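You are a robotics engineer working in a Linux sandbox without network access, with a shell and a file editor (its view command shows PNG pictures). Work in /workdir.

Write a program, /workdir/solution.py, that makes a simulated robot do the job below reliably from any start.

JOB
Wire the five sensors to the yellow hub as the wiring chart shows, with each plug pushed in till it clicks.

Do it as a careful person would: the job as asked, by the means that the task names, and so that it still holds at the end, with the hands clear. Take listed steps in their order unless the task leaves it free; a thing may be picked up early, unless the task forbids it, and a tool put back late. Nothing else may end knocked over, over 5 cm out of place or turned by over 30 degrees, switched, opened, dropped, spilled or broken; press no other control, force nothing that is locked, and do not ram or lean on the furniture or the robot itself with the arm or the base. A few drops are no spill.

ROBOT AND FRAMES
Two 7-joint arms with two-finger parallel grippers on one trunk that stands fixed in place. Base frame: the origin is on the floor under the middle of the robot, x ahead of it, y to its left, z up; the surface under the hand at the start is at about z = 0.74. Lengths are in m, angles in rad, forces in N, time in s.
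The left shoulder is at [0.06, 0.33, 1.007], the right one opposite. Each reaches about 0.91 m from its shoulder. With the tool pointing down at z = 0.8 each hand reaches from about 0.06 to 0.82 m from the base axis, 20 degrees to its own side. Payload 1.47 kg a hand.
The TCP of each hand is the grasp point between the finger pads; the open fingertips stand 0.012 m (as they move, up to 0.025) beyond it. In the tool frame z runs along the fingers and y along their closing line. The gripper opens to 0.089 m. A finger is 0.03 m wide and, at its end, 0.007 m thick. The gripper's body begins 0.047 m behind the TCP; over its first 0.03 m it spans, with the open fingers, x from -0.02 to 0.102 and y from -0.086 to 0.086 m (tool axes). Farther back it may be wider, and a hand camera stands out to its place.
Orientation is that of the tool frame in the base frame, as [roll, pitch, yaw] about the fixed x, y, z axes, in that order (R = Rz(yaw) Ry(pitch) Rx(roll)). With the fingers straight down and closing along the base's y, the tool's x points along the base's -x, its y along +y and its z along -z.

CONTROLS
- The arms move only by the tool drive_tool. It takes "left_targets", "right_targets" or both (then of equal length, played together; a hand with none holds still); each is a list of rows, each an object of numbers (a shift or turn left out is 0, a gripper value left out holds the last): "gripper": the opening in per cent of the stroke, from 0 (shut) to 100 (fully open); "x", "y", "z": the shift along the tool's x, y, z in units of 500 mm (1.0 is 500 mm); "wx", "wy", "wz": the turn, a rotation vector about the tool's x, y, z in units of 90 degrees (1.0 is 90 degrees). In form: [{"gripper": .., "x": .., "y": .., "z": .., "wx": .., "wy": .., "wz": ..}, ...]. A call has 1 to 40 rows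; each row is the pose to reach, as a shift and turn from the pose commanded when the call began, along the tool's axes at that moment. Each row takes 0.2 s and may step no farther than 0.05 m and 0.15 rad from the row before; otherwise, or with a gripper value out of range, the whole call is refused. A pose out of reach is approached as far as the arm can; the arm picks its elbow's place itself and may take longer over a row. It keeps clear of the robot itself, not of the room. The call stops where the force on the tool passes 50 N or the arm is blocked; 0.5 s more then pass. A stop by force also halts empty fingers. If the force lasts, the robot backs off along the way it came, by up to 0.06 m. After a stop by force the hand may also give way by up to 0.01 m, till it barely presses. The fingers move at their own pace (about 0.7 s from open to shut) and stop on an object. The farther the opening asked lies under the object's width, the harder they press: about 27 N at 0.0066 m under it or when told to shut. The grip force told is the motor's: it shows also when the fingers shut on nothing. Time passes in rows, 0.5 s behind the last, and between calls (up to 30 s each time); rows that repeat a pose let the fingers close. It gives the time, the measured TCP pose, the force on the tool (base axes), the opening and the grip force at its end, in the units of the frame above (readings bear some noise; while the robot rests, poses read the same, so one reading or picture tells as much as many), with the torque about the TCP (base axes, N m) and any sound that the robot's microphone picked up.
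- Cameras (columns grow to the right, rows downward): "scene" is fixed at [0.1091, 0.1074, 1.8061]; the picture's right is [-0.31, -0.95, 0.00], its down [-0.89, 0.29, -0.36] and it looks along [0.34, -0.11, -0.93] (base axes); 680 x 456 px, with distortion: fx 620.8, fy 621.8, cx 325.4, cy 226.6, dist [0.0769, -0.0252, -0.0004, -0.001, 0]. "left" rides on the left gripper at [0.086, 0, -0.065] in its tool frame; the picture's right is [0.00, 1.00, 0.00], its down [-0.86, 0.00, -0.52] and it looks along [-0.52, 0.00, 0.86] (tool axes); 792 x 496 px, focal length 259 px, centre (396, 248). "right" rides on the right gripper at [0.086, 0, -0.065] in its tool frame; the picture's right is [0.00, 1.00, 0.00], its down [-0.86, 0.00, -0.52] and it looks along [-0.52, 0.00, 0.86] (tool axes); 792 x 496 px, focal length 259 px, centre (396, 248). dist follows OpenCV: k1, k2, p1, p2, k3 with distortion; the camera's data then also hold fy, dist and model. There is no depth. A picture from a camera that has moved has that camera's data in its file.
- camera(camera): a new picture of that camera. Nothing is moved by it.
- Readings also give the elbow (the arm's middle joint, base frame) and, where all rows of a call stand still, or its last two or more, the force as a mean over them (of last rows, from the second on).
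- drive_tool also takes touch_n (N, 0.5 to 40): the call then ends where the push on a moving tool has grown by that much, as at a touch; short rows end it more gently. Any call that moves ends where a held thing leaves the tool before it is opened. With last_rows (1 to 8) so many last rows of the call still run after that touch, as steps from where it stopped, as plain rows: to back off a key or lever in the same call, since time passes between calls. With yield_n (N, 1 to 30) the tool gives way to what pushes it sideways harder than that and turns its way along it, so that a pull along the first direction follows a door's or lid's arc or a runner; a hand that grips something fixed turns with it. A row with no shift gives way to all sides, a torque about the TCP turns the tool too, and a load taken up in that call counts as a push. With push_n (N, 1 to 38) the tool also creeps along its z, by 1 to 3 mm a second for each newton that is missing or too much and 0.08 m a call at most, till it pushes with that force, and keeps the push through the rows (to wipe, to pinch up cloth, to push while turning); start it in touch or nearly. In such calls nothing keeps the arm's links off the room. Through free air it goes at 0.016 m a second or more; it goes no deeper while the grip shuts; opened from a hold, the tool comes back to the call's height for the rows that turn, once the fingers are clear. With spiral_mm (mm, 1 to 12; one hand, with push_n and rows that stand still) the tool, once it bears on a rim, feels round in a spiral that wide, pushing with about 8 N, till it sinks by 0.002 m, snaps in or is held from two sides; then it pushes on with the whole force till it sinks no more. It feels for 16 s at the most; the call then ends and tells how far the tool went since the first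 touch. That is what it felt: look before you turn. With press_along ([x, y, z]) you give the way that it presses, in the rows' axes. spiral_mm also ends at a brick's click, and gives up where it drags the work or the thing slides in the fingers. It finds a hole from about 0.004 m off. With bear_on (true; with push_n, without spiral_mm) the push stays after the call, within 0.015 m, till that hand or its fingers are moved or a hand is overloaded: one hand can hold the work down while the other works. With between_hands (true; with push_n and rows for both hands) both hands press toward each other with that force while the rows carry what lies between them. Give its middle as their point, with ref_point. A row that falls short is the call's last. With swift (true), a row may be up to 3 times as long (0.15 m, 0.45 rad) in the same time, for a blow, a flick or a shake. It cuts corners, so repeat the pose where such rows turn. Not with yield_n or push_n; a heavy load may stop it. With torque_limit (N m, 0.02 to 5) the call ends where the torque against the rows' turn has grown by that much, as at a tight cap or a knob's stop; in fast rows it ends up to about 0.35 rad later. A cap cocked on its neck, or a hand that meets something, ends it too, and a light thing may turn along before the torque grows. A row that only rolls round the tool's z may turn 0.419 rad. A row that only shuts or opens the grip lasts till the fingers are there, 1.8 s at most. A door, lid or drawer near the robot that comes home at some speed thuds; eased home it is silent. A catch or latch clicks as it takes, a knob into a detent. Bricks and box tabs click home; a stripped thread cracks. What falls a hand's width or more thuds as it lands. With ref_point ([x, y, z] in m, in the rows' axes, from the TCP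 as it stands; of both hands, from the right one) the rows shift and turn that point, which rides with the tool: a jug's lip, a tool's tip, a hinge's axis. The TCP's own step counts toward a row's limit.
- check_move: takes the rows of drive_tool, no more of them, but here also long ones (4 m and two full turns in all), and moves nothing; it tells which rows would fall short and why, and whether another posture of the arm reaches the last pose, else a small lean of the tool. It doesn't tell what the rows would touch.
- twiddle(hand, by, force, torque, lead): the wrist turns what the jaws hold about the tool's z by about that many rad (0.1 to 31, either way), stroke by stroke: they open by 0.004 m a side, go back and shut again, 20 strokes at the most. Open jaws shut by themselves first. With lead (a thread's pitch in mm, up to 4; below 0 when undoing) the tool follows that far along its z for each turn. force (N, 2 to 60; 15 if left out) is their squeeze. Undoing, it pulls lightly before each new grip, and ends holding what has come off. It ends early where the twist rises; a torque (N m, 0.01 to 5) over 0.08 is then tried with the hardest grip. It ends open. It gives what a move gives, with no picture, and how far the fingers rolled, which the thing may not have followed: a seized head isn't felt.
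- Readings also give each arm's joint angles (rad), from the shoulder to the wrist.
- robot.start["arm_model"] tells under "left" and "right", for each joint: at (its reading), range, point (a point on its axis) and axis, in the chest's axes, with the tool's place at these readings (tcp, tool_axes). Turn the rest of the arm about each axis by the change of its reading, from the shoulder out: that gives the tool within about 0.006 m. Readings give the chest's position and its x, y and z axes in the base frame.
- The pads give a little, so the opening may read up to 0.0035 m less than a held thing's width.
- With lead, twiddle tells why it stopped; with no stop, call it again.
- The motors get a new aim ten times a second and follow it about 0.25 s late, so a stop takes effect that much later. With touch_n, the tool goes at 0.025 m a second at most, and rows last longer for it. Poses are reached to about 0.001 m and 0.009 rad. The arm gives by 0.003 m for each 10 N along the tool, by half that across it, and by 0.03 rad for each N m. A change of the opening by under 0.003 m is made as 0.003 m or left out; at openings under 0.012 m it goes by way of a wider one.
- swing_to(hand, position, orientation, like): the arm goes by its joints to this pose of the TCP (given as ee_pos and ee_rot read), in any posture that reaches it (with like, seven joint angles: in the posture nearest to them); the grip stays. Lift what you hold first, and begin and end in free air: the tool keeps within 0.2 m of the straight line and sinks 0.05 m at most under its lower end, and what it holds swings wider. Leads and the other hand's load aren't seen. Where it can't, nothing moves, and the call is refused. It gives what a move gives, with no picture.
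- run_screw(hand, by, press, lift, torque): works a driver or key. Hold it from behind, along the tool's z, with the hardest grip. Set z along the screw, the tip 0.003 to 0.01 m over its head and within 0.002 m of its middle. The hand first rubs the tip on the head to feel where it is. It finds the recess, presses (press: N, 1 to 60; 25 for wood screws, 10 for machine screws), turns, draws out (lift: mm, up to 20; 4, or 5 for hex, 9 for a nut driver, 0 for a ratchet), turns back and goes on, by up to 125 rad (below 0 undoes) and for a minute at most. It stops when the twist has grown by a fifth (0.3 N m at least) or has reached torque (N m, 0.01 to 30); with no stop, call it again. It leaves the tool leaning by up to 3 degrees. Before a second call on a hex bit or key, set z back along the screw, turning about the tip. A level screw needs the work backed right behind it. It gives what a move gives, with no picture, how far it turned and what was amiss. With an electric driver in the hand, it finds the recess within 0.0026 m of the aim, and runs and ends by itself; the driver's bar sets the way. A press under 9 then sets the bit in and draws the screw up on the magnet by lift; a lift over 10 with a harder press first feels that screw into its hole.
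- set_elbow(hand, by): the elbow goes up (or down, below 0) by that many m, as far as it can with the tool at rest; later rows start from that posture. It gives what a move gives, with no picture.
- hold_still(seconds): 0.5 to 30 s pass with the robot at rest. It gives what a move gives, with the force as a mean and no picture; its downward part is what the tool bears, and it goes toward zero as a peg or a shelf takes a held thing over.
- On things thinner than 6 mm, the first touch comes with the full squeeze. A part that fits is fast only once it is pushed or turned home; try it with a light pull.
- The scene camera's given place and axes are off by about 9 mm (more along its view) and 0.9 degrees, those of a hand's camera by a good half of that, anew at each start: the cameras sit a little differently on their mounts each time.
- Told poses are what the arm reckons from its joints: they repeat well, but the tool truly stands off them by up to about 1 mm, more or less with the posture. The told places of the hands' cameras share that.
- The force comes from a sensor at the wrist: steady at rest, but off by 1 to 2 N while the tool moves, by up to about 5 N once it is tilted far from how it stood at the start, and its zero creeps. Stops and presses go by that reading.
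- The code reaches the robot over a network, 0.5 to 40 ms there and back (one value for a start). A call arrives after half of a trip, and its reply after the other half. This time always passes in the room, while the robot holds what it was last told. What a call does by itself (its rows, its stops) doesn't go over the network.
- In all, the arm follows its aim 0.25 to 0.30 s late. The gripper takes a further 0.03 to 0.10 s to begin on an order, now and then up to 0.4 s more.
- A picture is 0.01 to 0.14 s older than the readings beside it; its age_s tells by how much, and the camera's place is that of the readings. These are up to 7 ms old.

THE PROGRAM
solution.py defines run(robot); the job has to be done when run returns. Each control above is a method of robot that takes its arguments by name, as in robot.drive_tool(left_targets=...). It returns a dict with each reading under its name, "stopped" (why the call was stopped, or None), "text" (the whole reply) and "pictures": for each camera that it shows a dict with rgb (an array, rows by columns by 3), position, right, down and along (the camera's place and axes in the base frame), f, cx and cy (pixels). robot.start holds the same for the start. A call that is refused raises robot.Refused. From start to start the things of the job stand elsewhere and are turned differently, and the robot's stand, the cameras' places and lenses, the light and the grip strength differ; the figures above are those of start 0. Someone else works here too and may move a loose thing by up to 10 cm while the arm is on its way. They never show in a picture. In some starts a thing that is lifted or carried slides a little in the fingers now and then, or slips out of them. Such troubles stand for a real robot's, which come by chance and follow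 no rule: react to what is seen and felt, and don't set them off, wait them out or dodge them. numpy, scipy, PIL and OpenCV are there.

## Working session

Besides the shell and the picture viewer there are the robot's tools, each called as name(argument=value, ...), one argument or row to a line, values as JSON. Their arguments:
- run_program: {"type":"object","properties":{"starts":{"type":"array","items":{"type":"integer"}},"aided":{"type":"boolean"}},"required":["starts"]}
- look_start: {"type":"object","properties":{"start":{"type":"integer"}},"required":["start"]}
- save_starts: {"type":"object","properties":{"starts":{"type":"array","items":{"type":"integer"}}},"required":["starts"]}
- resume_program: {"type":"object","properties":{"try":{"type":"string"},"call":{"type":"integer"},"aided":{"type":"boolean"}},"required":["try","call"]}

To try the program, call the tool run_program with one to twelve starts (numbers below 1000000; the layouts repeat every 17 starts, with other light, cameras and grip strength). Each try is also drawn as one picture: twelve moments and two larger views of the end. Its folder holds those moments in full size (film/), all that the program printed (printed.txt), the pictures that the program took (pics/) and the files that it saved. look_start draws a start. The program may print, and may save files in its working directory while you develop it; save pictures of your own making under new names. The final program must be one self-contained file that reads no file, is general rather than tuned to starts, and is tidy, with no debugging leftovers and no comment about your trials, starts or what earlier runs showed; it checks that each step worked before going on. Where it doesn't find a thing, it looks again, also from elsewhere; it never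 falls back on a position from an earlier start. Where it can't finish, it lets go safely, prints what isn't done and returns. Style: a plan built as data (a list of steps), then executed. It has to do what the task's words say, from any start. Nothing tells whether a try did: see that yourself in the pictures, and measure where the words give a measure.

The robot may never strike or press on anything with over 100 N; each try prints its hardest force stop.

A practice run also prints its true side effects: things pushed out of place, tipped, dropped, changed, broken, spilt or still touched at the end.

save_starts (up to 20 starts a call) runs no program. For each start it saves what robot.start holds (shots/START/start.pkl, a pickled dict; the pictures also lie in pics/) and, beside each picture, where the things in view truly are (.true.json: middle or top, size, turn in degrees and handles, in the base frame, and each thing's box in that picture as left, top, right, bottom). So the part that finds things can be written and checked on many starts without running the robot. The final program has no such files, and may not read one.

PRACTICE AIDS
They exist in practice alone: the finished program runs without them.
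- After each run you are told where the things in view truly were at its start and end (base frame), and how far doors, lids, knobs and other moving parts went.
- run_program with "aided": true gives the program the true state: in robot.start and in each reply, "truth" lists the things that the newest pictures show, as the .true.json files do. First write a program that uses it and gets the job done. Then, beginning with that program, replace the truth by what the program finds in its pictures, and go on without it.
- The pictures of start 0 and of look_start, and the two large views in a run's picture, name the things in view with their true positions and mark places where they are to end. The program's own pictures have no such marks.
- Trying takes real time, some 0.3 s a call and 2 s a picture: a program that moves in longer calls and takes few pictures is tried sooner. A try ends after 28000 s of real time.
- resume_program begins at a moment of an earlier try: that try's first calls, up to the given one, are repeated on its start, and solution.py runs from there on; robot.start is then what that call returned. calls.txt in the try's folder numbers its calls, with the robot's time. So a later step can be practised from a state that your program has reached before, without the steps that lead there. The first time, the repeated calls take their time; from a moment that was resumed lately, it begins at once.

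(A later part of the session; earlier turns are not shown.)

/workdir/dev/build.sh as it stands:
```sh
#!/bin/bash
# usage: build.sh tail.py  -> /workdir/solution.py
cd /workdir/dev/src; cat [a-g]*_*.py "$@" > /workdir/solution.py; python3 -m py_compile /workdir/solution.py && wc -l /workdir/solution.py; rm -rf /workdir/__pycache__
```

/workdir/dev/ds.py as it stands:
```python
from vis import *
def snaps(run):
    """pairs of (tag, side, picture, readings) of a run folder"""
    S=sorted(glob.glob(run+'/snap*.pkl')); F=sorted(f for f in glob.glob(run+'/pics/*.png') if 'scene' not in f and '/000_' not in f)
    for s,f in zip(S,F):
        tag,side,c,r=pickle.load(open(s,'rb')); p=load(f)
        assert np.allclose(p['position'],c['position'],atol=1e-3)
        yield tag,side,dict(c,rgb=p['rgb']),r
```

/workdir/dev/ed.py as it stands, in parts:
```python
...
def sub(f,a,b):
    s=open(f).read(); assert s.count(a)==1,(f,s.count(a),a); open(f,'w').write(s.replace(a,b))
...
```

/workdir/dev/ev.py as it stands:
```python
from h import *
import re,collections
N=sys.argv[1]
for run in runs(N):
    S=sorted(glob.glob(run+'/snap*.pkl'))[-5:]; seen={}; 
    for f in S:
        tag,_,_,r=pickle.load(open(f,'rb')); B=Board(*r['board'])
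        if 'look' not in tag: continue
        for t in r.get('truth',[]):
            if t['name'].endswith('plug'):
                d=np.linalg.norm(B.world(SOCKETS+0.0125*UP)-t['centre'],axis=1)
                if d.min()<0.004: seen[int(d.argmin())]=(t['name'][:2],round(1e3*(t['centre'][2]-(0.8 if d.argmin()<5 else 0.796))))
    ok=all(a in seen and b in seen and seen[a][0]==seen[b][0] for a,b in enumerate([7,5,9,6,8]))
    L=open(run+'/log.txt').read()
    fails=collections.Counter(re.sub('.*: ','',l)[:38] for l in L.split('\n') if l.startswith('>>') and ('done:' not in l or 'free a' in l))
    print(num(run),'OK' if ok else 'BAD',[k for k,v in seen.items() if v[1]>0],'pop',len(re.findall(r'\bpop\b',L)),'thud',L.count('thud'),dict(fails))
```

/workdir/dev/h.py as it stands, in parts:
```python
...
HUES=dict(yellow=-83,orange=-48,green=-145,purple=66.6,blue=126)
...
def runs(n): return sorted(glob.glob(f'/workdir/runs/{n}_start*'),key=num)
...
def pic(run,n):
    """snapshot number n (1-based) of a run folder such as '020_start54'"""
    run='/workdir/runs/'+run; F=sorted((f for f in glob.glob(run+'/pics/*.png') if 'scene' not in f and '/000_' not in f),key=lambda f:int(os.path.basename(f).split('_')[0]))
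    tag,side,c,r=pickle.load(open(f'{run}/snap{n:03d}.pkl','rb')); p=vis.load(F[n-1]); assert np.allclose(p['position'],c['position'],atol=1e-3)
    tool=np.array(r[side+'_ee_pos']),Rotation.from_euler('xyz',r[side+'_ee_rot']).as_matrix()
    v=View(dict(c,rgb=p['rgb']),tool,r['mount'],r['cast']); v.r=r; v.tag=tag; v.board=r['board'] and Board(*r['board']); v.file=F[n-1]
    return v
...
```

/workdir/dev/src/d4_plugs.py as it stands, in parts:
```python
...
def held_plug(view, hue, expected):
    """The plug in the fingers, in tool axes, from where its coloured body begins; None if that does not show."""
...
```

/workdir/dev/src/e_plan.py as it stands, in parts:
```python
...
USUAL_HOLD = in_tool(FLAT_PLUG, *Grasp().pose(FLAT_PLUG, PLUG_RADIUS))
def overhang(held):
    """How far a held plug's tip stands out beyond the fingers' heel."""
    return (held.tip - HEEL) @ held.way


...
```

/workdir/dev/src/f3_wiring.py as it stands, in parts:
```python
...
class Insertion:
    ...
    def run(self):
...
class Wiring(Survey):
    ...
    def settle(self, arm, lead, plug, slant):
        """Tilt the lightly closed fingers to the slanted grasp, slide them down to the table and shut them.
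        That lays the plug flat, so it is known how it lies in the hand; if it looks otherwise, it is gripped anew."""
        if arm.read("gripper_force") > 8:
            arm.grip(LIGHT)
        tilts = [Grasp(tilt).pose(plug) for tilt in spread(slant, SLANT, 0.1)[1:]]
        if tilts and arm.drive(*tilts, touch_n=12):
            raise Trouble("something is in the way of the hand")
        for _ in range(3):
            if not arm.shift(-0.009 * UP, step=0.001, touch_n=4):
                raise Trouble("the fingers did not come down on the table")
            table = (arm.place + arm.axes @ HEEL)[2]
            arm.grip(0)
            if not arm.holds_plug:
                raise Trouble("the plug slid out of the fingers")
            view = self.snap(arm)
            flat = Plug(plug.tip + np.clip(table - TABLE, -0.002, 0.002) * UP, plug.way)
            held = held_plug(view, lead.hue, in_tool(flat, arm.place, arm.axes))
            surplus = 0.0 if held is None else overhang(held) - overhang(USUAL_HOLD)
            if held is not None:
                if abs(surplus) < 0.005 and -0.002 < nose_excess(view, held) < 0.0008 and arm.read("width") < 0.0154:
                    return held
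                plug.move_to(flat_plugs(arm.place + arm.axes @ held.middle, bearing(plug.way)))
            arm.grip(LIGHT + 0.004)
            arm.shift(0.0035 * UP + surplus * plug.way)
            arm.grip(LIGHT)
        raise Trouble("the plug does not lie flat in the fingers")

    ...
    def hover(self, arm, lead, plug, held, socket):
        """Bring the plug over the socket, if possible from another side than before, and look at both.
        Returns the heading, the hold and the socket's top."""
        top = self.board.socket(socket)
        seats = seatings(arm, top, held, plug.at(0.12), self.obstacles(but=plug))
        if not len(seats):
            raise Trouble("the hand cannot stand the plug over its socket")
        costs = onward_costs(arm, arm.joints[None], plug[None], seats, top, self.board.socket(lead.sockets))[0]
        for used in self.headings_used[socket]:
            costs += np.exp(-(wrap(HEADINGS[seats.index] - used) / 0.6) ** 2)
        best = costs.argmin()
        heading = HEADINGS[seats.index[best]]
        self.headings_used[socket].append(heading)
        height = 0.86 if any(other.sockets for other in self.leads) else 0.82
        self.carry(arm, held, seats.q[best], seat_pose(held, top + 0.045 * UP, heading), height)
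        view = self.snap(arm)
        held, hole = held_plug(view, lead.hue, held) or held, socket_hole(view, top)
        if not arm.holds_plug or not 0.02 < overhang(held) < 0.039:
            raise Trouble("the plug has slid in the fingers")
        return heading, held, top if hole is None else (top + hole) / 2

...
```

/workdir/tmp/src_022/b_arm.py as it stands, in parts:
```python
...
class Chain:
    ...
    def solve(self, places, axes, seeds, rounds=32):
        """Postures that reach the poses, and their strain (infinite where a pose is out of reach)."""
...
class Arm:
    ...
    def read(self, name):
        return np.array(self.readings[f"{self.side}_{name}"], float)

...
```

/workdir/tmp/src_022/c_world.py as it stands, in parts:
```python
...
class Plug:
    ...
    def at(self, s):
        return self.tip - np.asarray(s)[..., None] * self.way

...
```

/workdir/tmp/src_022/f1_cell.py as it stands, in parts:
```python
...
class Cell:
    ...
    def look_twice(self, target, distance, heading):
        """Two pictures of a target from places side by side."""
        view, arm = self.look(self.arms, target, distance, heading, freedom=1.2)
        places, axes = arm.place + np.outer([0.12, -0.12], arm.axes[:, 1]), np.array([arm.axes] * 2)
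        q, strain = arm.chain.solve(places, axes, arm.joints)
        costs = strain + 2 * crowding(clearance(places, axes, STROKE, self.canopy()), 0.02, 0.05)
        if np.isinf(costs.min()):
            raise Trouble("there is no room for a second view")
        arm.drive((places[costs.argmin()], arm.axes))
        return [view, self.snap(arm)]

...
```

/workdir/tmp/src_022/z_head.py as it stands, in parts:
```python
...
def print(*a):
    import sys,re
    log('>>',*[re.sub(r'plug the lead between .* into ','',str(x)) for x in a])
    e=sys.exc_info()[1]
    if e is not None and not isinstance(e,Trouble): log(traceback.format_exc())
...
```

```bash
cd /workdir/dev; cat > t_set.py <<'E'
from h import *
import re
ims=[]
for r in runs('022'):
    L=open(r+'/log.txt').read().split('\n'); run=os.path.basename(r)
    for i,l in enumerate(L):
        m=re.search(r'pic (\d+) .*settle<',l)
        if m and 'nose' not in L[i+1]:
            v=pic(run,int(m[1])); place,axes=v.tool
            t=min((t for t in v.r['truth'] if t['name'].endswith('plug')),key=lambda t:np.linalg.norm(t['centre']-place))
            hue=np.radians(HUES[t['name'].split()[0]]); held=held_plug(v,hue,USUAL_HOLD)
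            tr=(np.array(t['centre'])-place)@axes-USUAL_HOLD.at(0.0235)
            print(run[-2:],m[1],t['name'][:2],'surplus',held and round((overhang(held)-overhang(USUAL_HOLD))*1e3,1),'true',round(tr@USUAL_HOLD.way*1e3,1),'z',t['centre'][2],t['tilt'],'w',v.r[l.split()[5]+'_width'],'->',L[i+1][:60])
print(overhang(USUAL_HOLD))
E
python3 t_set.py
```

```text
51 64 pu surplus -6.3 true -7.1 z 0.752 102 w 0.0148 ->   pic 65 t=499 wall=1016 settle<g right [0.389 0.193 0.767] 
53 53 bl surplus -7.2 true -7.1 z 0.755 102 w 0.0147 ->   pic 54 t=474 wall=1047 settle<g right [ 0.506 -0.493  0.76
57 57 or surplus -7.1 true -7.4 z 0.755 103 w 0.0149 ->   pic 58 t=488 wall=1022 settle<g left [0.57  0.337 0.77 ] [
61 23 pu surplus -5.9 true -7.3 z 0.755 103 w 0.0148 ->   pic 24 t=173 wall=380 settle<g right [ 0.526 -0.403  0.771
61 24 pu surplus -7.4 true -7.8 z 0.747 90 w 0.0151 ->      !! drive_tool None stopped in row 1 (right hand): the h
61 25 pu surplus -9.0 true -9.3 z 0.747 90 w 0.0151 -> >> port 5: the plug does not lie flat in the fingers
61 129 ye surplus -5.8 true -8.6 z 0.755 105 w 0.0148 ->   pic 130 t=1204 wall=2429 settle<g right [ 0.694 -0.376  0.
63 18 gr surplus -5.6 true -4.4 z 0.747 90 w 0.0152 -> >> sensor 4 from the left: the plug slid out of the fingers
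63 61 ye surplus -5.7 true -7.0 z 0.747 90 w 0.0148 -> >> port 1: the plug slid out of the fingers
63 65 ye surplus None true -22.5 z 0.747 90 w 0.0148 ->   pic 66 t=578 wall=1250 settle<g left [0.581 0.259 0.765] [
63 66 ye surplus None true -33.4 z 0.747 90 w 0.0129 -> >> port 1: the plug slid out of the fingers
63 70 ye surplus -5.1 true -6.2 z 0.747 90 w 0.0148 -> >> port 1: the plug slid out of the fingers
63 89 bl surplus -7.7 true -8.6 z 0.754 106 w 0.0148 ->      !! drive_tool None stopped in row 1 (right hand): the h
63 90 bl surplus None true -21.4 z 0.747 90 w 0.0152 ->   pic 91 t=821 wall=1792 settle<g right [ 0.704 -0.419  0.77
63 91 bl surplus None true -22.7 z 0.747 90 w 0.0148 -> >> port 4: the plug does not lie flat in the fingers
64 18 gr surplus -5.4 true -4.5 z 0.75 100 w 0.0149 -> >> sensor 4 from the left: the plug slid out of the fingers
64 22 gr surplus None true -15.7 z 0.747 90 w 0.0149 -> >> sensor 4 from the left: the plug slid out of the fingers
0.027000000000000003
```

```bash
cd /workdir/dev; sed -i "s/'true',round/'nose',held and round(nose_excess(v,held)*1e3,1),'true',round/; s/,'->',L\[i+1\]\[:60\]//" t_set.py; python3 t_set.py; grep -h "hover socket" /workdir/runs/022_start*/log.txt | awk '{print $7}' | sort -n | awk '{a[NR]=$1} END{print a[1],a[int(NR*0.05)],a[int(NR/2)],a[int(NR*0.95)],a[NR-1],a[NR]}'
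```

```text
51 64 pu surplus -6.3 nose 2.3 true -7.1 z 0.752 102 w 0.0148
53 53 bl surplus -7.2 nose 3.1 true -7.1 z 0.755 102 w 0.0147
57 57 or surplus -7.1 nose 3.2 true -7.4 z 0.755 103 w 0.0149
61 23 pu surplus -5.9 nose 2.9 true -7.3 z 0.755 103 w 0.0148
61 24 pu surplus -7.4 nose -1.7 true -7.8 z 0.747 90 w 0.0151
61 25 pu surplus -9.0 nose -2.9 true -9.3 z 0.747 90 w 0.0151
61 129 ye surplus -5.8 nose 3.2 true -8.6 z 0.755 105 w 0.0148
63 18 gr surplus -5.6 nose -1.8 true -4.4 z 0.747 90 w 0.0152
63 61 ye surplus -5.7 nose -1.1 true -7.0 z 0.747 90 w 0.0148
63 65 ye surplus None nose None true -22.5 z 0.747 90 w 0.0148
63 66 ye surplus None nose None true -33.4 z 0.747 90 w 0.0129
63 70 ye surplus -5.1 nose -1.0 true -6.2 z 0.747 90 w 0.0148
63 89 bl surplus -7.7 nose 3.1 true -8.6 z 0.754 106 w 0.0148
63 90 bl surplus None nose None true -21.4 z 0.747 90 w 0.0152
63 91 bl surplus None nose None true -22.7 z 0.747 90 w 0.0148
64 18 gr surplus -5.4 nose 2.5 true -4.5 z 0.75 100 w 0.0149
64 22 gr surplus None nose None true -15.7 z 0.747 90 w 0.0149
0.027000000000000003
-9.6 -0.4 0.8 2.1 2.5 3.2
```

```bash
cd /workdir/dev; python3 - <<'E'
from ed import *
sub('f3_wiring.py','if abs(surplus) < 0.005 and','if -0.008 < surplus < 0.005 and')
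sub('f3_wiring.py','not 0.02 < overhang(held)','not 0.016 < overhang(held)')
E
./build.sh; cat src/d2_board.py src/d3_chart.py; python3 - <<'E'
import ast,re,collections
s=open('/workdir/solution.py').read(); t=ast.parse(s)
w=collections.Counter(re.findall(r'[A-Za-z_]\w*',s))
names=set()
for n in ast.walk(t):
    if isinstance(n,(ast.FunctionDef,ast.ClassDef)): names.add(n.name)
    if isinstance(n,ast.Name) and isinstance(n.ctx,ast.Store): names.add(n.id)
    if isinstance(n,ast.Attribute) and isinstance(n.ctx,ast.Store): names.add(n.attr)
    if isinstance(n,ast.alias): names.add(n.asname or n.name)
    if isinstance(n,ast.arg): names.add(n.arg)
print('once:',[n for n in names if w[n]<2])
for f in ast.walk(t):
    if isinstance(f,ast.FunctionDef):
        st={n.id for n in ast.walk(f) if isinstance(n,ast.Name) and isinstance(n.ctx,ast.Store)}|{a.arg for a in f.args.args}
        ld={n.id for n in ast.walk(f) if isinstance(n,ast.Name) and isinstance(n.ctx,ast.Load)}
        u=st-ld-{'_','self','attempt'}
        if u: print(f.name,u)
print(max(map(len,s.split('\n'))),sum(len(l)>125 for l in s.split('\n')))
E
```

```text
1740 /workdir/solution.py
# ---------------------------------------------------------------- finding the board

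YELLOW = np.radians(-84)


def rough_board(views):
    """The board's pose from the yellow bar of its hub, or None."""
    step = 0.004
    xs, ys = np.arange(0.25, 1.0, step), np.arange(-0.6, 0.6, step)
    points = grid(xs, ys, [HUB[4] - 0.003]).reshape(len(xs), len(ys), 3)
    yellow = np.max([view.sample(view.coloured(YELLOW), points) for view in views], axis=0)
    u, v = np.mgrid[-50:51, -50:51] * step
    best = 0.3, None
    for yaw in np.radians(np.arange(-50, 51, 2)):
        a, b = np.abs(u * np.cos(yaw) + v * np.sin(yaw)), np.abs(v * np.cos(yaw) - u * np.sin(yaw))
        bar, around = (a < 0.028) & (b < 0.135), (a < 0.06) & (b < 0.17) & ((a > 0.036) | (b > 0.143))
        fit = cv2.filter2D(yellow, -1, (bar / bar.sum() - around / around.sum()).astype(np.float32))
        i, j = np.unravel_index(fit.argmax(), fit.shape)
        if fit[i, j] > best[0]:
            best = fit[i, j], Board(xs[i] + 0.012 * np.cos(yaw), ys[j] + 0.012 * np.sin(yaw), yaw)
    return best[1]


def label_shifts(view, board, slack):
    """Where each dark label shows, as a shift from its expected place; NaN for those not found."""
    step, (ahead, left, _) = 0.001, turn(board.yaw * UP).T
    fits = []
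    for middle, halves in zip(board.world(LABELS), LABEL_HALVES):
        n, m = (round(half / step) for half in halves)
        image, points = view.patch(view.red, middle, ahead, left, ((n + 36) * step, (m + 36) * step), step)
        image = cv2.morphologyEx(np.log(image + 15), cv2.MORPH_OPEN, np.ones((5, 5)))
        u, v = np.mgrid[-n - 4:n + 5, -m - 4:m + 5]
        out = np.maximum(np.abs(u) - n, np.abs(v) - m)
        contrasts = []
        for side in (u >= n - 3, -u >= n - 3, v >= m - 3, -v >= m - 3):
            outer = side & (out > 0) & (out < 4) & ((np.abs(u) <= n) | (np.abs(v) <= m))
            inner = side & (out < 0) & (out > -3)
            kernel = (outer / outer.sum() - inner / inner.sum()).astype(np.float32)
            contrasts.append(cv2.matchTemplate(image, kernel, cv2.TM_CCORR))
        whole = cv2.erode(view.shows(points).astype(np.uint8), np.ones(u.shape, np.uint8))[n + 4:-n - 4, m + 4:-m - 4]
        fits.append(np.maximum(np.mean(contrasts, 0) + np.min(contrasts, 0), 0) * whole)
    votes = sum(cv2.GaussianBlur(cv2.dilate(np.minimum(fit, 1.5), np.ones((slack, slack))), (0, 0), 2) for fit in fits)
    cells = np.moveaxis(np.indices(votes.shape), 0, -1)
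    near = np.linalg.norm(cells - cells.reshape(-1, 2)[votes.argmax()], axis=2) <= slack
    shifts = np.full((len(fits), 3), np.nan)
    for shift, fit in zip(shifts, fits):
        if (fit * near).max() > 0.4:
            shift[:] = (cells.reshape(-1, 2)[(fit * near).argmax()] - 32) * step @ np.array([ahead, left])
    return shifts


def label_pixels(view, board, slack):
    """The pixel of each label's middle, from its four edges; NaN for those not found."""
    step, reach, (ahead, left, _) = 0.00025, 0.003, turn(board.yaw * UP).T
    pixels, rim = np.full((len(LABELS), 2), np.nan), 28
    for pixel, middle, halves in zip(pixels, board.world(LABELS) + label_shifts(view, board, slack), LABEL_HALVES):
        if np.isnan(middle[0]):
            continue
        image, points = view.patch(view.red, middle, ahead, left, np.add(halves, 0.005), step)
        profiles = np.percentile(image[:, rim:-rim], 15, axis=1), np.percentile(image[rim:-rim], 30, axis=0)
        sides = [edge(sign * profile, step, sign * half, reach, 0.0005)
                 for profile, half in zip(profiles, halves) for sign in (-1, 1)]
        if None in sides or not view.shows(points[16:-16, 16:-16]).all():
            continue
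        sides = np.reshape(sides, (2, 2))
        if (np.abs(sides[:, 1] - sides[:, 0] - np.multiply(2, halves)) < [0.003, 0.005]).all():
            pixel[:] = view.project(middle + sides.mean(1) @ np.array([ahead, left]))
    return pixels


FINGER_CORNERS = np.array([(FINGER_HALF, -0.0517, 0.0101), (FINGER_HALF, 0.0517, 0.0101)])  # of the open hand


def finger_pixels(views):
    """The pixels of the open fingers' outer corners, from the brightest that the views show around them."""
    view, brightest = views[0], np.max([view.red for view in views], axis=0)
    place, axes = view.tool
    pixels, step = np.full((2, 2), np.nan), 0.0001
    for pixel, corner in zip(pixels, FINGER_CORNERS):
        middle, onward, outward = place + axes @ corner, axes[:, 2], axes[:, 1] * np.sign(corner[1])
        image, _ = view.patch(brightest, middle, onward, outward, (0.01, 0.01), step)
        end = edge(image[:, 50:80].mean(1), step, 0, 0.005, 0.0004)
        if end is not None:
            row = round(100 + end / step)
            side = edge(image[row - 40:row - 15].mean(0), step, 0, 0.003, 0.0004)
            if side is not None:
                pixel[:] = view.project(middle + end * onward + side * outward)
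    return pixels


def calibrate(views, board):
    """The board's pose and each hand camera's mount from lists of views, one list a hand; None if in doubt."""
    shots = [(hand, view) for hand, own in enumerate(views) for view in own]
    x = np.r_[board.x, board.y, board.yaw, np.zeros(12 + 3 * len(shots))]

    def mounted(x):
        return [view.remount(x[3 + 6 * hand:9 + 6 * hand]) for hand, view in shots]

    def misses(x):
        marks = Board(*x[:3]).world(LABELS)
        parts = [view.project(marks + slip) - seen for view, slip, seen in zip(mounted(x), x[15:].reshape(-1, 3), labels)]
        parts += [(own[0].project(own[0].tool[0] + FINGER_CORNERS @ own[0].tool[1].T) - seen) / 2
                  for own, seen in zip(views, fingers)]
        priors = x[3:15] / np.tile([0.005, 0.005, 0.01, 0.01, 0.01, 0.01], 2), x[15:] / 0.0005
        return np.concatenate([np.nan_to_num(np.vstack(parts).ravel()) / 0.2, *priors])

    fingers = np.full((2, 2, 2), np.nan)
    for slack in (13, 9, 7):
        labels = np.array([label_pixels(view, Board(*x[:3]), slack) for view in mounted(x)])
        if slack < 9:
            fingers = [finger_pixels(own) for own in views]
        x = least_squares(misses, x, loss="soft_l1", x_scale=0.001).x
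    agree = (np.abs(misses(x)[:labels.size]).reshape(labels.shape) < 4).all(2) & np.isfinite(labels[..., 0])
    hands = np.array([hand for hand, _ in shots])
    if min(agree[hands == hand].sum() for hand in (0, 1)) < 12:
        return None
    return Board(*x[:3]), x[3:15].reshape(2, 6)


# ---------------------------------------------------------------- finding and reading the chart

SHEET = (0.21, 0.316)  # half its width, and its length up the slope
SHEET_LEAN = np.radians(34)
LINES = 0.0485 + 0.0395 * np.arange(5)


def on_sheet(pose, across, upward):
    """Points of the sheet; its pose is the x and y of the middle of its lower edge, and its yaw."""
    pose = np.asarray(pose)[..., None, :]
    back, foot = level(pose[..., 2]), pose * [1, 1, 0] + TABLE * UP
    slope = back * np.sin(SHEET_LEAN) + UP * np.cos(SHEET_LEAN)
    return foot + np.asarray(across)[:, None] * np.cross(back, UP) + np.asarray(upward)[:, None] * slope


def ink(image, size):
    """How much darker each pixel is than the paper around it."""
    return 1 - (image + 10) / (cv2.morphologyEx(image, cv2.MORPH_CLOSE, np.ones((size, size))) + 10)


def chart_pose(view, board):
    """The pose at which the sheet's five lines of word, arrow and digit fit the picture, or None."""
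    shaft = spread(-0.045, 0.075, 0.03)
    groups = [(shaft, [0], 1), (shaft, [-0.011, 0.011], -1), ([0.086], [-0.002, 0.002], 0.3), ([0.108, 0.155], [0], -0.4),
              ([0.122, 0.13], [-0.008, 0.008], 0.3), ([-0.17, -0.155, -0.14], [-0.006, 0.006], 0.3), ([-0.062], [0], -0.2)]
    marks = [(x, line + dy, weight / len(xs) / len(dys) / 5) for xs, dys, weight in groups
             for x in xs for dy in dys for line in LINES]
    marks += [(x, line, -0.2 / len(shaft)) for x in shaft for line in (2 * LINES[0] - LINES[1], 2 * LINES[4] - LINES[3])]
    across, upward, weights = np.array(marks).T
    dark = ink(view.red, 11)
    poses = [board.x, board.y, board.yaw] + grid(spread(0.02, 0.36, 0.005), spread(-0.27, 0.27, 0.02), spread(-0.7, 0.7, 0.05))

    def score(blur):
        image = cv2.GaussianBlur(dark, (0, 0), blur)
        return lambda poses: view.sample(image, on_sheet(poses, across, upward)) @ weights

    fine = score(1.0)
    fits = [climb(fine, pose, [0.003, 0.008, 0.03]) for pose in poses[np.argsort(-score(2.0)(poses))[:100]]]
    pose, match = max(fits, key=lambda fit: fit[1])
    return pose if match > 0.2 else None


def chart_balls(pose):
    return np.pad(on_sheet(pose, *grid(spread(-SHEET[0], SHEET[0], 0.02), spread(0, SHEET[1], 0.02)).T), ((0, 0), (0, 1)))


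def lettering(strokes):
    """The writing in a picture of strokes, cut to its box and brought to a standard size, level and contrast."""
    count, parts, stats, _ = cv2.connectedComponentsWithStats((strokes > 0.5 * np.percentile(strokes, 99)).astype(np.uint8))
    tall = np.flatnonzero((stats[:, 3] > 0.42 * len(strokes)) & (stats[:, 3] < len(strokes)) & (np.arange(count) > 0))
    x, y, width, height = cv2.boundingRect(np.isin(parts, tall).astype(np.uint8))
    if not width:
        return np.zeros(24 * 96)
    image = cv2.GaussianBlur(cv2.resize(strokes[y:y + height, x:x + width], (96, 24)), (0, 0), 1.2).ravel()
    return unit(image - image.mean())


def chart_ports(view, pose, board_views, board):
    """For each sensor, the socket of the port that the chart gives it; None if that is in doubt."""
    foot, right, slope = on_sheet(pose, [0, 1, 0], [0, 0, 1])
    written = [lettering(ink(view.patch(view.red, on_sheet(pose, [x], [line])[0], foot - slope, right - foot,
                                        (0.021, half), 0.0005)[0], 31))
               for x, half in ((-0.13, 0.074), (0.13, 0.028)) for line in LINES]
    ahead, left, _ = turn(board.yaw * UP).T
    likeness = np.full((10, 10), -1.0)
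    for seen in board_views:
        for k, (middle, halves) in enumerate(zip(board.world(LABELS), LABEL_HALVES)):
            image, points = seen.patch(seen.white, middle, -ahead, -left, np.subtract(halves, 0.0008), 0.00025)
            if seen.shows(points).all():
                likeness[k] = np.maximum(likeness[k], written @ lettering(image - np.percentile(image, 10)))
    orders = []
    for block in (likeness[:5, :5], likeness[5:, 5:]):
        lines = linear_sum_assignment(-block)[1]
        if np.sum((block.argmax(1) == lines) & (block.max(1) > 0.7)) < 4:
            return None
        orders.append(lines)
    return 5 + np.argsort(orders[1])[orders[0]]


once: ['__iter__', '__getitem__', '__len__']
look_twice {'q'}
131 3
```

```bash
cd /workdir/dev; python3 - <<'E'
from ed import *
sub('f1_cell.py','q, strain = arm.chain.solve(places, axes, arm.joints)','strain = arm.chain.solve(places, axes, arm.joints)[1]')
E
cp -r src /workdir/tmp/src_026; ./build.sh z_head.py
```

```text
1829 /workdir/solution.py
```

run_program(
  starts=[107,108,109,110,111,112,113,114,115,116,117,118],
  aided=true,
)

```text
start 107: the program ran to its end; ended at 782 s after 520 calls; force stops 0; side effects: none; picture: runs/026_start107/film.png
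truly, at the start (base frame, m): yellow lead middle [0.599, 0.348, 0.744]; yellow plug middle [0.47, 0.393, 0.747], turned -100.0 degrees; yellow plug middle [0.464, 0.361, 0.747], turned -103.0 degrees; orange lead middle [0.613, 0.293, 0.744]; orange plug middle [0.479, 0.287, 0.747], turned -78.0 degrees; orange plug middle [0.483, 0.248, 0.747], turned -80.0 degrees; green lead middle [0.555, 0.21, 0.743]; green plug middle [0.418, 0.235, 0.747], turned -83.0 degrees; green plug middle [0.424, 0.189, 0.747], turned -82.0 degrees; purple lead middle [0.57, -0.278, 0.744]; purple plug middle [0.433, -0.289, 0.747], turned -77.0 degrees; purple plug middle [0.444, -0.322, 0.747], turned -78.0 degrees; blue lead middle [0.577, -0.33, 0.744]; blue plug middle [0.46, -0.391, 0.747], turned -52.0 degrees; blue plug middle [0.472, -0.417, 0.747], turned -55.0 degrees
truly, at the end (base frame, m): yellow lead middle [0.56, 0.069, 0.812]; yellow plug middle [0.484, 0.018, 0.8], turned 32.0 degrees; yellow plug middle [0.594, 0.05, 0.796], turned -116.0 degrees; orange lead middle [0.573, 0.066, 0.812]; orange plug middle [0.594, -0.05, 0.796], turned -63.0 degrees; orange plug middle [0.484, 0.086, 0.8], turned 40.0 degrees; green lead middle [0.517, -0.006, 0.807]; green plug middle [0.485, -0.118, 0.8], turned 164.0 degrees; green plug middle [0.594, 0.0, 0.796], turned -21.0 degrees; purple lead middle [0.509, -0.124, 0.814]; purple plug middle [0.484, -0.05, 0.8], turned 171.0 degrees; purple plug middle [0.594, -0.15, 0.796], turned 128.0 degrees; blue lead middle [0.489, -0.167, 0.806]; blue plug middle [0.594, -0.1, 0.796], turned -169.0 degrees; blue plug middle [0.484, -0.186, 0.8], turned 53.0 degrees

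start 108: the program ran to its end; ended at 767 s after 517 calls; force stops 0; side effects: none; picture: runs/026_start108/film.png
truly, at the start (base frame, m): yellow lead middle [0.68, 0.479, 0.743]; yellow plug middle [0.545, 0.5, 0.747], turned -89.0 degrees; yellow plug middle [0.546, 0.454, 0.747], turned -89.0 degrees; orange lead middle [0.674, 0.394, 0.743]; orange plug middle [0.538, 0.377, 0.747], turned -73.0 degrees; orange plug middle [0.552, 0.333, 0.747], turned -73.0 degrees; green lead middle [0.637, 0.285, 0.743]; green plug middle [0.502, 0.269, 0.747], turned -74.0 degrees; green plug middle [0.514, 0.226, 0.747], turned -74.0 degrees; purple lead middle [0.725, -0.231, 0.743]; purple plug middle [0.589, -0.245, 0.747], turned -74.0 degrees; purple plug middle [0.602, -0.289, 0.747], turned -74.0 degrees; blue lead middle [0.616, -0.305, 0.743]; blue plug middle [0.479, -0.321, 0.747], turned -52.0 degrees; blue plug middle [0.508, -0.357, 0.747], turned -52.0 degrees
truly, at the end (base frame, m): yellow lead middle [0.686, 0.082, 0.819]; yellow plug middle [0.584, 0.068, 0.8], turned -154.0 degrees; yellow plug middle [0.694, 0.1, 0.796], turned 149.0 degrees; orange lead middle [0.683, 0.109, 0.818]; orange plug middle [0.694, 0.0, 0.796], turned -95.0 degrees; orange plug middle [0.584, 0.136, 0.8], turned 19.0 degrees; green lead middle [0.608, 0.046, 0.818]; green plug middle [0.584, -0.069, 0.8], turned 175.0 degrees; green plug middle [0.694, 0.05, 0.796], turned -19.0 degrees; purple lead middle [0.609, -0.068, 0.81]; purple plug middle [0.695, -0.099, 0.796], turned -142.0 degrees; purple plug middle [0.584, 0.0, 0.8], turned -4.0 degrees; blue lead middle [0.599, -0.038, 0.859]; blue plug middle [0.584, -0.136, 0.8],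 turned 166.0 degrees; blue plug middle [0.694, -0.05, 0.796], turned -12.0 degrees

start 109: the program ran to its end; ended at 892 s after 630 calls; force stops 0; side effects: none; picture: runs/026_start109/film.png
truly, at the start (base frame, m): yellow lead middle [0.54, 0.361, 0.748]; yellow plug middle [0.451, 0.461, 0.747], turned -129.0 degrees; yellow plug middle [0.422, 0.425, 0.747], turned -129.0 degrees; orange lead middle [0.65, 0.409, 0.743]; orange plug middle [0.517, 0.378, 0.747], turned -67.0 degrees; orange plug middle [0.535, 0.336, 0.747], turned -67.0 degrees; green lead middle [0.586, 0.299, 0.743]; green plug middle [0.45, 0.292, 0.747], turned -77.0 degrees; green plug middle [0.46, 0.248, 0.747], turned -77.0 degrees; purple lead middle [0.608, -0.221, 0.743]; purple plug middle [0.472, -0.216, 0.747], turned -83.0 degrees; purple plug middle [0.478, -0.261, 0.747], turned -83.0 degrees; blue lead middle [0.553, -0.382, 0.743]; blue plug middle [0.431, -0.322, 0.747], turned -107.0 degrees; blue plug middle [0.418, -0.366, 0.747], turned -107.0 degrees; wiring chart middle [0.816, -0.115, 0.873], turned -92.0 degrees
truly, at the end (base frame, m): yellow lead middle [0.584, 0.077, 0.822]; yellow plug middle [0.484, 0.068, 0.8], turned 125.0 degrees; yellow plug middle [0.594, 0.1, 0.796], turned 87.0 degrees; orange lead middle [0.573, 0.108, 0.799]; orange plug middle [0.594, 0.0, 0.796], turned -53.0 degrees; orange plug middle [0.483, 0.135, 0.8], turned 21.0 degrees; green lead middle [0.508, 0.052, 0.815]; green plug middle [0.483, -0.067, 0.8], turned 165.0 degrees; green plug middle [0.594, 0.05, 0.796], turned -11.0 degrees; purple lead middle [0.531, -0.044, 0.816]; purple plug middle [0.484, 0.0, 0.8], turned 171.0 degrees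; purple plug middle [0.594, -0.1, 0.796], turned 154.0 degrees; blue lead middle [0.514, -0.094, 0.83]; blue plug middle [0.594, -0.05, 0.796], turned -85.0 degrees; blue plug middle [0.484, -0.136, 0.8], turned 148.0 degrees

start 110: the program ran to its end; ended at 933 s after 639 calls; force stops 0; side effects: none; picture: runs/026_start110/film.png
truly, at the start (base frame, m): yellow lead middle [0.731, 0.45, 0.744]; yellow plug middle [0.597, 0.429, 0.747], turned -71.0 degrees; yellow plug middle [0.611, 0.386, 0.747], turned -71.0 degrees; orange lead middle [0.672, 0.404, 0.743]; orange plug middle [0.543, 0.362, 0.747], turned -62.0 degrees; orange plug middle [0.564, 0.322, 0.747], turned -62.0 degrees; green lead middle [0.747, 0.25, 0.743]; green plug middle [0.633, 0.283, 0.747], turned -88.0 degrees; green plug middle [0.635, 0.237, 0.747], turned -88.0 degrees; purple lead middle [0.757, -0.209, 0.743]; purple plug middle [0.622, -0.229, 0.747], turned -72.0 degrees; purple plug middle [0.636, -0.272, 0.747], turned -72.0 degrees; blue lead middle [0.696, -0.369, 0.743]; blue plug middle [0.561, -0.357, 0.747], turned -86.0 degrees; blue plug middle [0.564, -0.402, 0.747], turned -86.0 degrees
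truly, at the end (base frame, m): yellow lead middle [0.664, 0.102, 0.812]; yellow plug middle [0.694, 0.1, 0.796], turned -96.0 degrees; yellow plug middle [0.584, 0.068, 0.8], turned -131.0 degrees; orange lead middle [0.67, 0.109, 0.816]; orange plug middle [0.694, 0.0, 0.796], turned -95.0 degrees; orange plug middle [0.584, 0.136, 0.8], turned 18.0 degrees; green lead middle [0.688, 0.029, 0.847]; green plug middle [0.584, -0.068, 0.8], turned -161.0 degrees; green plug middle [0.694, 0.05, 0.796], turned -42.0 degrees; purple lead middle [0.601, -0.067, 0.824]; purple plug middle [0.694, -0.1, 0.796], turned -150.0 degrees; purple plug middle [0.584, 0.0, 0.8], turned 19.0 degrees; blue lead middle [0.653, -0.119, 0.903]; blue plug middle [0.584, -0.136, 0.8], turned 171.0 degrees; blue plug middle [0.694, -0.05, 0.796], turned 79.0 degrees

start 111: the program ran to its end; ended at 877 s after 644 calls; force stops 0; side effects: none; picture: runs/026_start111/film.png
truly, at the start (base frame, m): yellow lead middle [0.571, 0.332, 0.743]; yellow plug middle [0.436, 0.349, 0.747], turned -87.0 degrees; yellow plug middle [0.438, 0.304, 0.747], turned -87.0 degrees; orange lead middle [0.587, 0.236, 0.743]; orange plug middle [0.452, 0.252, 0.747], turned -87.0 degrees; orange plug middle [0.454, 0.207, 0.747], turned -87.0 degrees; green lead middle [0.682, 0.195, 0.745]; green plug middle [0.551, 0.158, 0.747], turned 104.0 degrees; green plug middle [0.578, 0.12, 0.748], turned 131.0 degrees; purple lead middle [0.673, -0.409, 0.745]; purple plug middle [0.55, -0.339, 0.747], turned -112.0 degrees; purple plug middle [0.543, -0.384, 0.747], turned -111.0 degrees; blue lead middle [0.683, -0.437, 0.745]; blue plug middle [0.547, -0.459, 0.748],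 turned -71.0 degrees; blue plug middle [0.566, -0.503, 0.747], turned -72.0 degrees
truly, at the end (base frame, m): yellow lead middle [0.616, -0.084, 0.853]; yellow plug middle [0.534, -0.032, 0.8], turned 177.0 degrees; yellow plug middle [0.643, 0.0, 0.796], turned 161.0 degrees; orange lead middle [0.617, -0.001, 0.807]; orange plug middle [0.644, -0.1, 0.796], turned -4.0 degrees; orange plug middle [0.534, 0.035, 0.8], turned 41.0 degrees; green lead middle [0.556, -0.056, 0.805]; green plug middle [0.534, -0.167, 0.8], turned -50.0 degrees; green plug middle [0.644, -0.05, 0.796], turned 130.0 degrees; purple lead middle [0.607, -0.18, 0.808]; purple plug middle [0.644, -0.199, 0.796], turned 149.0 degrees; purple plug middle [0.534, -0.1, 0.8], turned -27.0 degrees; blue lead middle [0.59, -0.212, 0.813]; blue plug middle [0.643, -0.15, 0.796], turned -45.0 degrees; blue plug middle [0.534, -0.236, 0.8], turned -122.0 degrees

start 112: the program ran to its end; ended at 1507 s after 1000 calls; force stops 1, the hardest at 50 N; side effects: none; picture: runs/026_start112/film.png
truly, at the start (base frame, m): yellow lead middle [0.626, 0.312, 0.744]; yellow plug middle [0.484, 0.314, 0.747], turned -86.0 degrees; yellow plug middle [0.503, 0.269, 0.747], turned -84.0 degrees; orange lead middle [0.687, 0.267, 0.744]; orange plug middle [0.582, 0.189, 0.747], turned -40.0 degrees; orange plug middle [0.601, 0.158, 0.747], turned -47.0 degrees; green lead middle [0.592, 0.146, 0.743]; green plug middle [0.456, 0.138, 0.747], turned -77.0 degrees; green plug middle [0.466, 0.094, 0.747], turned -77.0 degrees; purple lead middle [0.68, -0.474, 0.743]; purple plug middle [0.567, -0.397, 0.747], turned -114.0 degrees; purple plug middle [0.549, -0.436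, 0.748], turned -111.0 degrees; blue lead middle [0.583, -0.485, 0.744]; blue plug middle [0.438, -0.498, 0.747], turned -75.0 degrees; blue plug middle [0.47, -0.544, 0.747], turned -80.0 degrees
truly, at the end (base frame, m): yellow lead middle [0.547, -0.086, 0.795]; yellow plug middle [0.534, -0.015, 0.8], turned -30.0 degrees; yellow plug middle [0.644, -0.15, 0.796], turned 177.0 degrees; orange lead middle [0.562, -0.007, 0.89]; orange plug middle [0.534, -0.082, 0.8], turned 86.0 degrees; orange plug middle [0.644, -0.05, 0.796], turned -58.0 degrees; green lead middle [0.599, -0.115, 0.799]; green plug middle [0.535, -0.217, 0.8], turned 155.0 degrees; green plug middle [0.644, -0.099, 0.796], turned -49.0 degrees; purple lead middle [0.611, -0.179, 0.808]; purple plug middle [0.643, -0.25, 0.796], turned -171.0 degrees; purple plug middle [0.534, -0.15, 0.801], turned -80.0 degrees; blue lead middle [0.593, -0.219, 0.815]; blue plug middle [0.644, -0.199, 0.796], turned -169.0 degrees; blue plug middle [0.534, -0.286, 0.8], turned -32.0 degrees

start 113: the program ran to its end; ended at 745 s after 524 calls; force stops 0; side effects: none; picture: runs/026_start113/film.png
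truly, at the start (base frame, m): yellow lead middle [0.577, 0.5, 0.743]; yellow plug middle [0.45, 0.449, 0.747], turned -58.0 degrees; yellow plug middle [0.474, 0.41, 0.747], turned -58.0 degrees; orange lead middle [0.467, 0.308, 0.743]; orange plug middle [0.33, 0.311, 0.747], turned -82.0 degrees; orange plug middle [0.337, 0.266, 0.747], turned -82.0 degrees; green lead middle [0.517, 0.159, 0.743]; green plug middle [0.403, 0.209, 0.747], turned -122.0 degrees; green plug middle [0.379, 0.17, 0.747], turned -122.0 degrees; purple lead middle [0.569, -0.279, 0.743]; purple plug middle [0.436, -0.305, 0.747], turned -69.0 degrees; purple plug middle [0.452, -0.348, 0.747], turned -69.0 degrees; blue lead middle [0.495, -0.391, 0.743]; blue plug middle [0.364, -0.426, 0.747], turned -66.0 degrees; blue plug middle [0.382, -0.467, 0.747], turned -66.0 degrees
truly, at the end (base frame, m): yellow lead middle [0.504, 0.09, 0.839]; yellow plug middle [0.434, 0.018, 0.8], turned 104.0 degrees; yellow plug middle [0.544, 0.051, 0.796], turned -79.0 degrees; orange lead middle [0.446, -0.019, 0.827]; orange plug middle [0.544, -0.05, 0.796], turned -58.0 degrees; orange plug middle [0.434, 0.086, 0.8], turned 42.0 degrees; green lead middle [0.461, -0.018, 0.814]; green plug middle [0.544, 0.0, 0.796], turned -11.0 degrees; green plug middle [0.434, -0.117, 0.8], turned 142.0 degrees; purple lead middle [0.509, -0.114, 0.814]; purple plug middle [0.544, -0.15, 0.796], turned 151.0 degrees; purple plug middle [0.434, -0.05, 0.8], turned -31.0 degrees; blue lead middle [0.506, -0.172, 0.91]; blue plug middle [0.434, -0.186, 0.8], turned 170.0 degrees; blue plug middle [0.544, -0.1, 0.795], turned -172.0 degrees

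start 114: the program ran to its end; ended at 1116 s after 743 calls; force stops 0; side effects: none; picture: runs/026_start114/film.png
truly, at the start (base frame, m): yellow lead middle [0.688, 0.287, 0.744]; yellow plug middle [0.581, 0.373, 0.747], turned -120.0 degrees; yellow plug middle [0.561, 0.335, 0.747], turned -117.0 degrees; orange lead middle [0.67, 0.244, 0.744]; orange plug middle [0.528, 0.264, 0.747], turned -94.0 degrees; orange plug middle [0.545, 0.215, 0.747], turned -91.0 degrees; green lead middle [0.611, 0.132, 0.743]; green plug middle [0.477, 0.159, 0.747], turned -91.0 degrees; green plug middle [0.476, 0.113, 0.747], turned -91.0 degrees; purple lead middle [0.702, -0.319, 0.743]; purple plug middle [0.567, -0.339, 0.747], turned -72.0 degrees; purple plug middle [0.581, -0.382, 0.748], turned -71.0 degrees; blue lead middle [0.632, -0.391, 0.743]; blue plug middle [0.501, -0.357, 0.747], turned -95.0 degrees; blue plug middle [0.497, -0.403, 0.747], turned -95.0 degrees
truly, at the end (base frame, m): yellow lead middle [0.654, -0.001, 0.819]; yellow plug middle [0.583, -0.031, 0.8], turned 105.0 degrees; yellow plug middle [0.694, 0.0, 0.796], turned -5.0 degrees; orange lead middle [0.679, 0.004, 0.81]; orange plug middle [0.694, -0.099, 0.796], turned 127.0 degrees; orange plug middle [0.584, 0.036, 0.8], turned -32.0 degrees; green lead middle [0.646, -0.096, 0.797]; green plug middle [0.694, -0.05, 0.796], turned -79.0 degrees; green plug middle [0.583, -0.168, 0.8], turned -49.0 degrees; purple lead middle [0.603, -0.171, 0.81]; purple plug middle [0.694, -0.2, 0.796], turned -161.0 degrees; purple plug middle [0.583, -0.1, 0.801], turned -4.0 degrees; blue lead middle [0.591, -0.211, 0.812]; blue plug middle [0.694, -0.15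, 0.796], turned 169.0 degrees; blue plug middle [0.584, -0.236, 0.8], turned 148.0 degrees

start 115: the program ran to its end; ended at 853 s after 603 calls; force stops 0; side effects: none; picture: runs/026_start115/film.png
truly, at the start (base frame, m): yellow lead middle [0.631, 0.338, 0.743]; yellow plug middle [0.507, 0.394, 0.747], turned -105.0 degrees; yellow plug middle [0.495, 0.349, 0.747], turned -105.0 degrees; orange lead middle [0.584, 0.215, 0.744]; orange plug middle [0.464, 0.278, 0.747], turned -104.0 degrees; orange plug middle [0.449, 0.234, 0.747], turned -105.0 degrees; green lead middle [0.647, 0.189, 0.744]; green plug middle [0.513, 0.168, 0.748], turned -73.0 degrees; green plug middle [0.525, 0.125, 0.747], turned -72.0 degrees; purple lead middle [0.599, -0.308, 0.743]; purple plug middle [0.461, -0.319, 0.747], turned -66.0 degrees; purple plug middle [0.479, -0.361, 0.747], turned -66.0 degrees; blue lead middle [0.629, -0.441, 0.743]; blue plug middle [0.493, -0.454, 0.747], turned -75.0 degrees; blue plug middle [0.505, -0.498, 0.747], turned -75.0 degrees
truly, at the end (base frame, m): yellow lead middle [0.524, -0.047, 0.824]; yellow plug middle [0.484, -0.032, 0.8], turned 167.0 degrees; yellow plug middle [0.594, 0.0, 0.796], turned 135.0 degrees; orange lead middle [0.504, -0.051, 0.818]; orange plug middle [0.593, -0.099, 0.796], turned -118.0 degrees; orange plug middle [0.484, 0.036, 0.8], turned 22.0 degrees; green lead middle [0.544, -0.119, 0.795]; green plug middle [0.483, -0.169, 0.8], turned 154.0 degrees; green plug middle [0.594, -0.05, 0.796], turned -19.0 degrees; purple lead middle [0.55, -0.174, 0.807]; purple plug middle [0.483, -0.099, 0.8], turned 129.0 degrees; purple plug middle [0.594, -0.2, 0.796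], turned 145.0 degrees; blue lead middle [0.554, -0.222, 0.908]; blue plug middle [0.484, -0.236, 0.8], turned 170.0 degrees; blue plug middle [0.594, -0.15, 0.796], turned 158.0 degrees

start 116: the program ran to its end; ended at 1281 s after 851 calls; force stops 0; side effects: none; picture: runs/026_start116/film.png
truly, at the start (base frame, m): yellow lead middle [0.755, 0.241, 0.743]; yellow plug middle [0.636, 0.309, 0.747], turned -112.0 degrees; yellow plug middle [0.621, 0.266, 0.747], turned -110.0 degrees; orange lead middle [0.793, 0.125, 0.746]; orange plug middle [0.697, 0.221, 0.748], turned -124.0 degrees; orange plug middle [0.668, 0.181, 0.747], turned -122.0 degrees; green lead middle [0.715, 0.136, 0.743]; green plug middle [0.579, 0.117, 0.747], turned -73.0 degrees; green plug middle [0.594, 0.075, 0.747], turned -74.0 degrees; purple lead middle [0.67, -0.416, 0.743]; purple plug middle [0.538, -0.384, 0.747], turned -94.0 degrees; purple plug middle [0.535, -0.43, 0.747], turned -94.0 degrees; blue lead middle [0.706, -0.483, 0.743]; blue plug middle [0.57, -0.478, 0.747], turned -82.0 degrees; blue plug middle [0.576, -0.523, 0.747], turned -82.0 degrees
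truly, at the end (base frame, m): yellow lead middle [0.705, -0.134, 0.86]; yellow plug middle [0.634, -0.082, 0.8], turned 121.0 degrees; yellow plug middle [0.744, -0.05, 0.796], turned 144.0 degrees; orange lead middle [0.712, -0.025, 0.805]; orange plug middle [0.744, -0.149, 0.796], turned -96.0 degrees; orange plug middle [0.634, -0.015, 0.8], turned -19.0 degrees; green lead middle [0.737, -0.189, 0.815]; green plug middle [0.635, -0.218, 0.8], turned 155.0 degrees; green plug middle [0.744, -0.1, 0.796], turned -101.0 degrees; purple lead middle [0.655, -0.227, 0.81]; purple plug middle [0.634, -0.15, 0.8], turned 144.0 degrees; purple plug middle [0.744, -0.249, 0.796], turned -172.0 degrees; blue lead middle [0.691, -0.255, 0.814]; blue plug middle [0.744, -0.2, 0.796], turned -112.0 degrees; blue plug middle [0.634, -0.285, 0.8], turned 149.0 degrees

start 117: the program ran to its end; ended at 799 s after 540 calls; force stops 0; side effects: none; picture: runs/026_start117/film.png
truly, at the start (base frame, m): yellow lead middle [0.681, 0.396, 0.743]; yellow plug middle [0.546, 0.377, 0.747], turned -72.0 degrees; yellow plug middle [0.56, 0.334, 0.747], turned -72.0 degrees; orange lead middle [0.725, 0.18, 0.743]; orange plug middle [0.606, 0.246, 0.747], turned -109.0 degrees; orange plug middle [0.591, 0.203, 0.747], turned -109.0 degrees; green lead middle [0.615, 0.211, 0.749]; green plug middle [0.482, 0.186, 0.747], turned -67.0 degrees; green plug middle [0.499, 0.144, 0.747], turned -67.0 degrees; purple lead middle [0.699, -0.446, 0.746]; purple plug middle [0.603, -0.349, 0.747], turned -127.0 degrees; purple plug middle [0.58, -0.383, 0.747], turned -121.0 degrees; blue lead middle [0.702, -0.47, 0.744]; blue plug middle [0.566,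 -0.438, 0.747], turned -99.0 degrees; blue plug middle [0.571, -0.482, 0.747], turned -99.0 degrees
truly, at the end (base frame, m): yellow lead middle [0.646, 0.039, 0.881]; yellow plug middle [0.584, -0.032, 0.8], turned 132.0 degrees; yellow plug middle [0.694, 0.0, 0.796], turned -91.0 degrees; orange lead middle [0.585, -0.079, 0.83]; orange plug middle [0.694, -0.1, 0.796], turned -148.0 degrees; orange plug middle [0.584, 0.036, 0.8], turned 138.0 degrees; green lead middle [0.65, -0.106, 0.823]; green plug middle [0.583, -0.169, 0.8], turned -147.0 degrees; green plug middle [0.694, -0.051, 0.796], turned -48.0 degrees; purple lead middle [0.61, -0.203, 0.815]; purple plug middle [0.694, -0.199, 0.796], turned -172.0 degrees; purple plug middle [0.584, -0.1, 0.8], turned -14.0 degrees; blue lead middle [0.601, -0.227, 0.828]; blue plug middle [0.584, -0.236, 0.8], turned 103.0 degrees; blue plug middle [0.694, -0.15, 0.796], turned -146.0 degrees

start 118: the program ran to its end; ended at 817 s after 563 calls; force stops 1, the hardest at 50 N; side effects: none; picture: runs/026_start118/film.png
truly, at the start (base frame, m): yellow lead middle [0.573, 0.293, 0.743]; yellow plug middle [0.451, 0.353, 0.747], turned -107.0 degrees; yellow plug middle [0.438, 0.31, 0.747], turned -107.0 degrees; orange lead middle [0.65, 0.218, 0.743]; orange plug middle [0.517, 0.248, 0.747], turned -93.0 degrees; orange plug middle [0.514, 0.203, 0.747], turned -93.0 degrees; green lead middle [0.576, 0.148, 0.743]; green plug middle [0.447, 0.193, 0.747], turned -100.0 degrees; green plug middle [0.44, 0.149, 0.747], turned -100.0 degrees; purple lead middle [0.606, -0.299, 0.747]; purple plug middle [0.47, -0.328, 0.747], turned -56.0 degrees; purple plug middle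 [0.495, -0.366, 0.747], turned -56.0 degrees; blue lead middle [0.545, -0.401, 0.743]; blue plug middle [0.408, -0.4, 0.747], turned -81.0 degrees; blue plug middle [0.416, -0.445, 0.747], turned -81.0 degrees; wiring chart middle [0.781, -0.064, 0.873], turned -98.0 degrees
truly, at the end (base frame, m): yellow lead middle [0.508, 0.004, 0.818]; yellow plug middle [0.484, -0.032, 0.8], turned 36.0 degrees; yellow plug middle [0.594, 0.0, 0.796], turned 120.0 degrees; orange lead middle [0.574, 0.005, 0.798]; orange plug middle [0.594, -0.1, 0.796], turned -95.0 degrees; orange plug middle [0.483, 0.036, 0.8], turned -10.0 degrees; green lead middle [0.507, -0.079, 0.821]; green plug middle [0.484, -0.169, 0.8], turned 148.0 degrees; green plug middle [0.594, -0.05, 0.796], turned -35.0 degrees; purple lead middle [0.562, -0.103, 0.842]; purple plug middle [0.594, -0.2, 0.796], turned 129.0 degrees; purple plug middle [0.484, -0.1, 0.8], turned -44.0 degrees; blue lead middle [0.519, -0.2, 0.812]; blue plug middle [0.594, -0.15, 0.796], turned -5.0 degrees; blue plug middle [0.484, -0.236, 0.8], turned 148.0 degrees
```

```bash
cd /workdir/dev; ./build.sh; python3 ev.py 026 | cut -c1-330; grep -n "!!" /workdir/runs/026_start*/log.txt | sed 's#/workdir/runs/026_start##; s/log.txt//' | cut -c1-170
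```

```text
1740 /workdir/solution.py
107 OK [] pop 0 thud 0 {'the fingers did not close on the plug': 1, 'something is in the way of the hand': 1}
108 OK [] pop 0 thud 0 {'the plug did not find the hole': 1}
109 OK [] pop 0 thud 0 {'the plug did not click': 1, 'something is in the way of the hand': 1, 'the fingers did not close on the plug': 1, 'the plug does not come to lie within r': 1, 'the plug does not lie flat in the fing': 1}
110 OK [] pop 0 thud 0 {'something is in the way of the hand': 1, 'the plug did not find the hole': 1}
111 OK [] pop 0 thud 0 {'the fingers did not close on the plug': 2, 'the plug did not click': 2}
112 OK [2] pop 2 thud 1 {'something is in the way of the hand': 2, 'the plug does not lie flat in the fing': 1, 'the held thing left the tool; the comm': 1, 'the fingers did not close on the plug': 10, '>> port 5 is empty again': 1, 'the left hand fell short (None)': 2, 'the right hand fell short (None)': 1, 'the force on the to
113 OK [] pop 0 thud 0 {'something is in the way of the hand': 1}
114 OK [2] pop 1 thud 0 {'something is in the way of the hand': 2, 'the plug slid out of the fingers': 6, 'free a lead that is stuck': 1, 'the held thing left the tool; the comm': 1}
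115 OK [] pop 0 thud 0 {'the plug did not click': 1}
116 OK [] pop 0 thud 0 {'the right hand fell short (None)': 1, 'the plug did not click': 3, 'the plug is not where it was seen': 2, 'the plug did not find the hole': 1, 'the plug slid out of the fingers': 1}
117 OK [] pop 0 thud 0 {'the plug did not find the hole': 1}
118 OK [] pop 0 thud 0 {'the plug did not find the hole': 1, 'the plug is not where it was seen': 3}
112/:141:     !! drive_tool None stopped in row 3 (right hand): the held thing left the tool; the commanded pose is now the measured one
112/:208:     !! drive_tool pop, thud None
112/:422:     !! drive_tool None stopped in row 5 (right hand): the force on the tool passed its limit at 50 N (the readings are from after the stop); the commanded pose 
112/:446:     !! drive_tool pop None
114/:305:     !! drive_tool pop None
114/:318:     !! drive_tool None stopped in row 6 (right hand): the held thing left the tool; the commanded pose is now the measured one
114/:426:     !! drive_tool None stopped in row 1 (left hand): the held thing left the tool; the commanded pose is now the measured one
115/:24:     !! drive_tool None stopped in row 1 (left hand): the held thing left the tool; the commanded pose is now the measured one
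```

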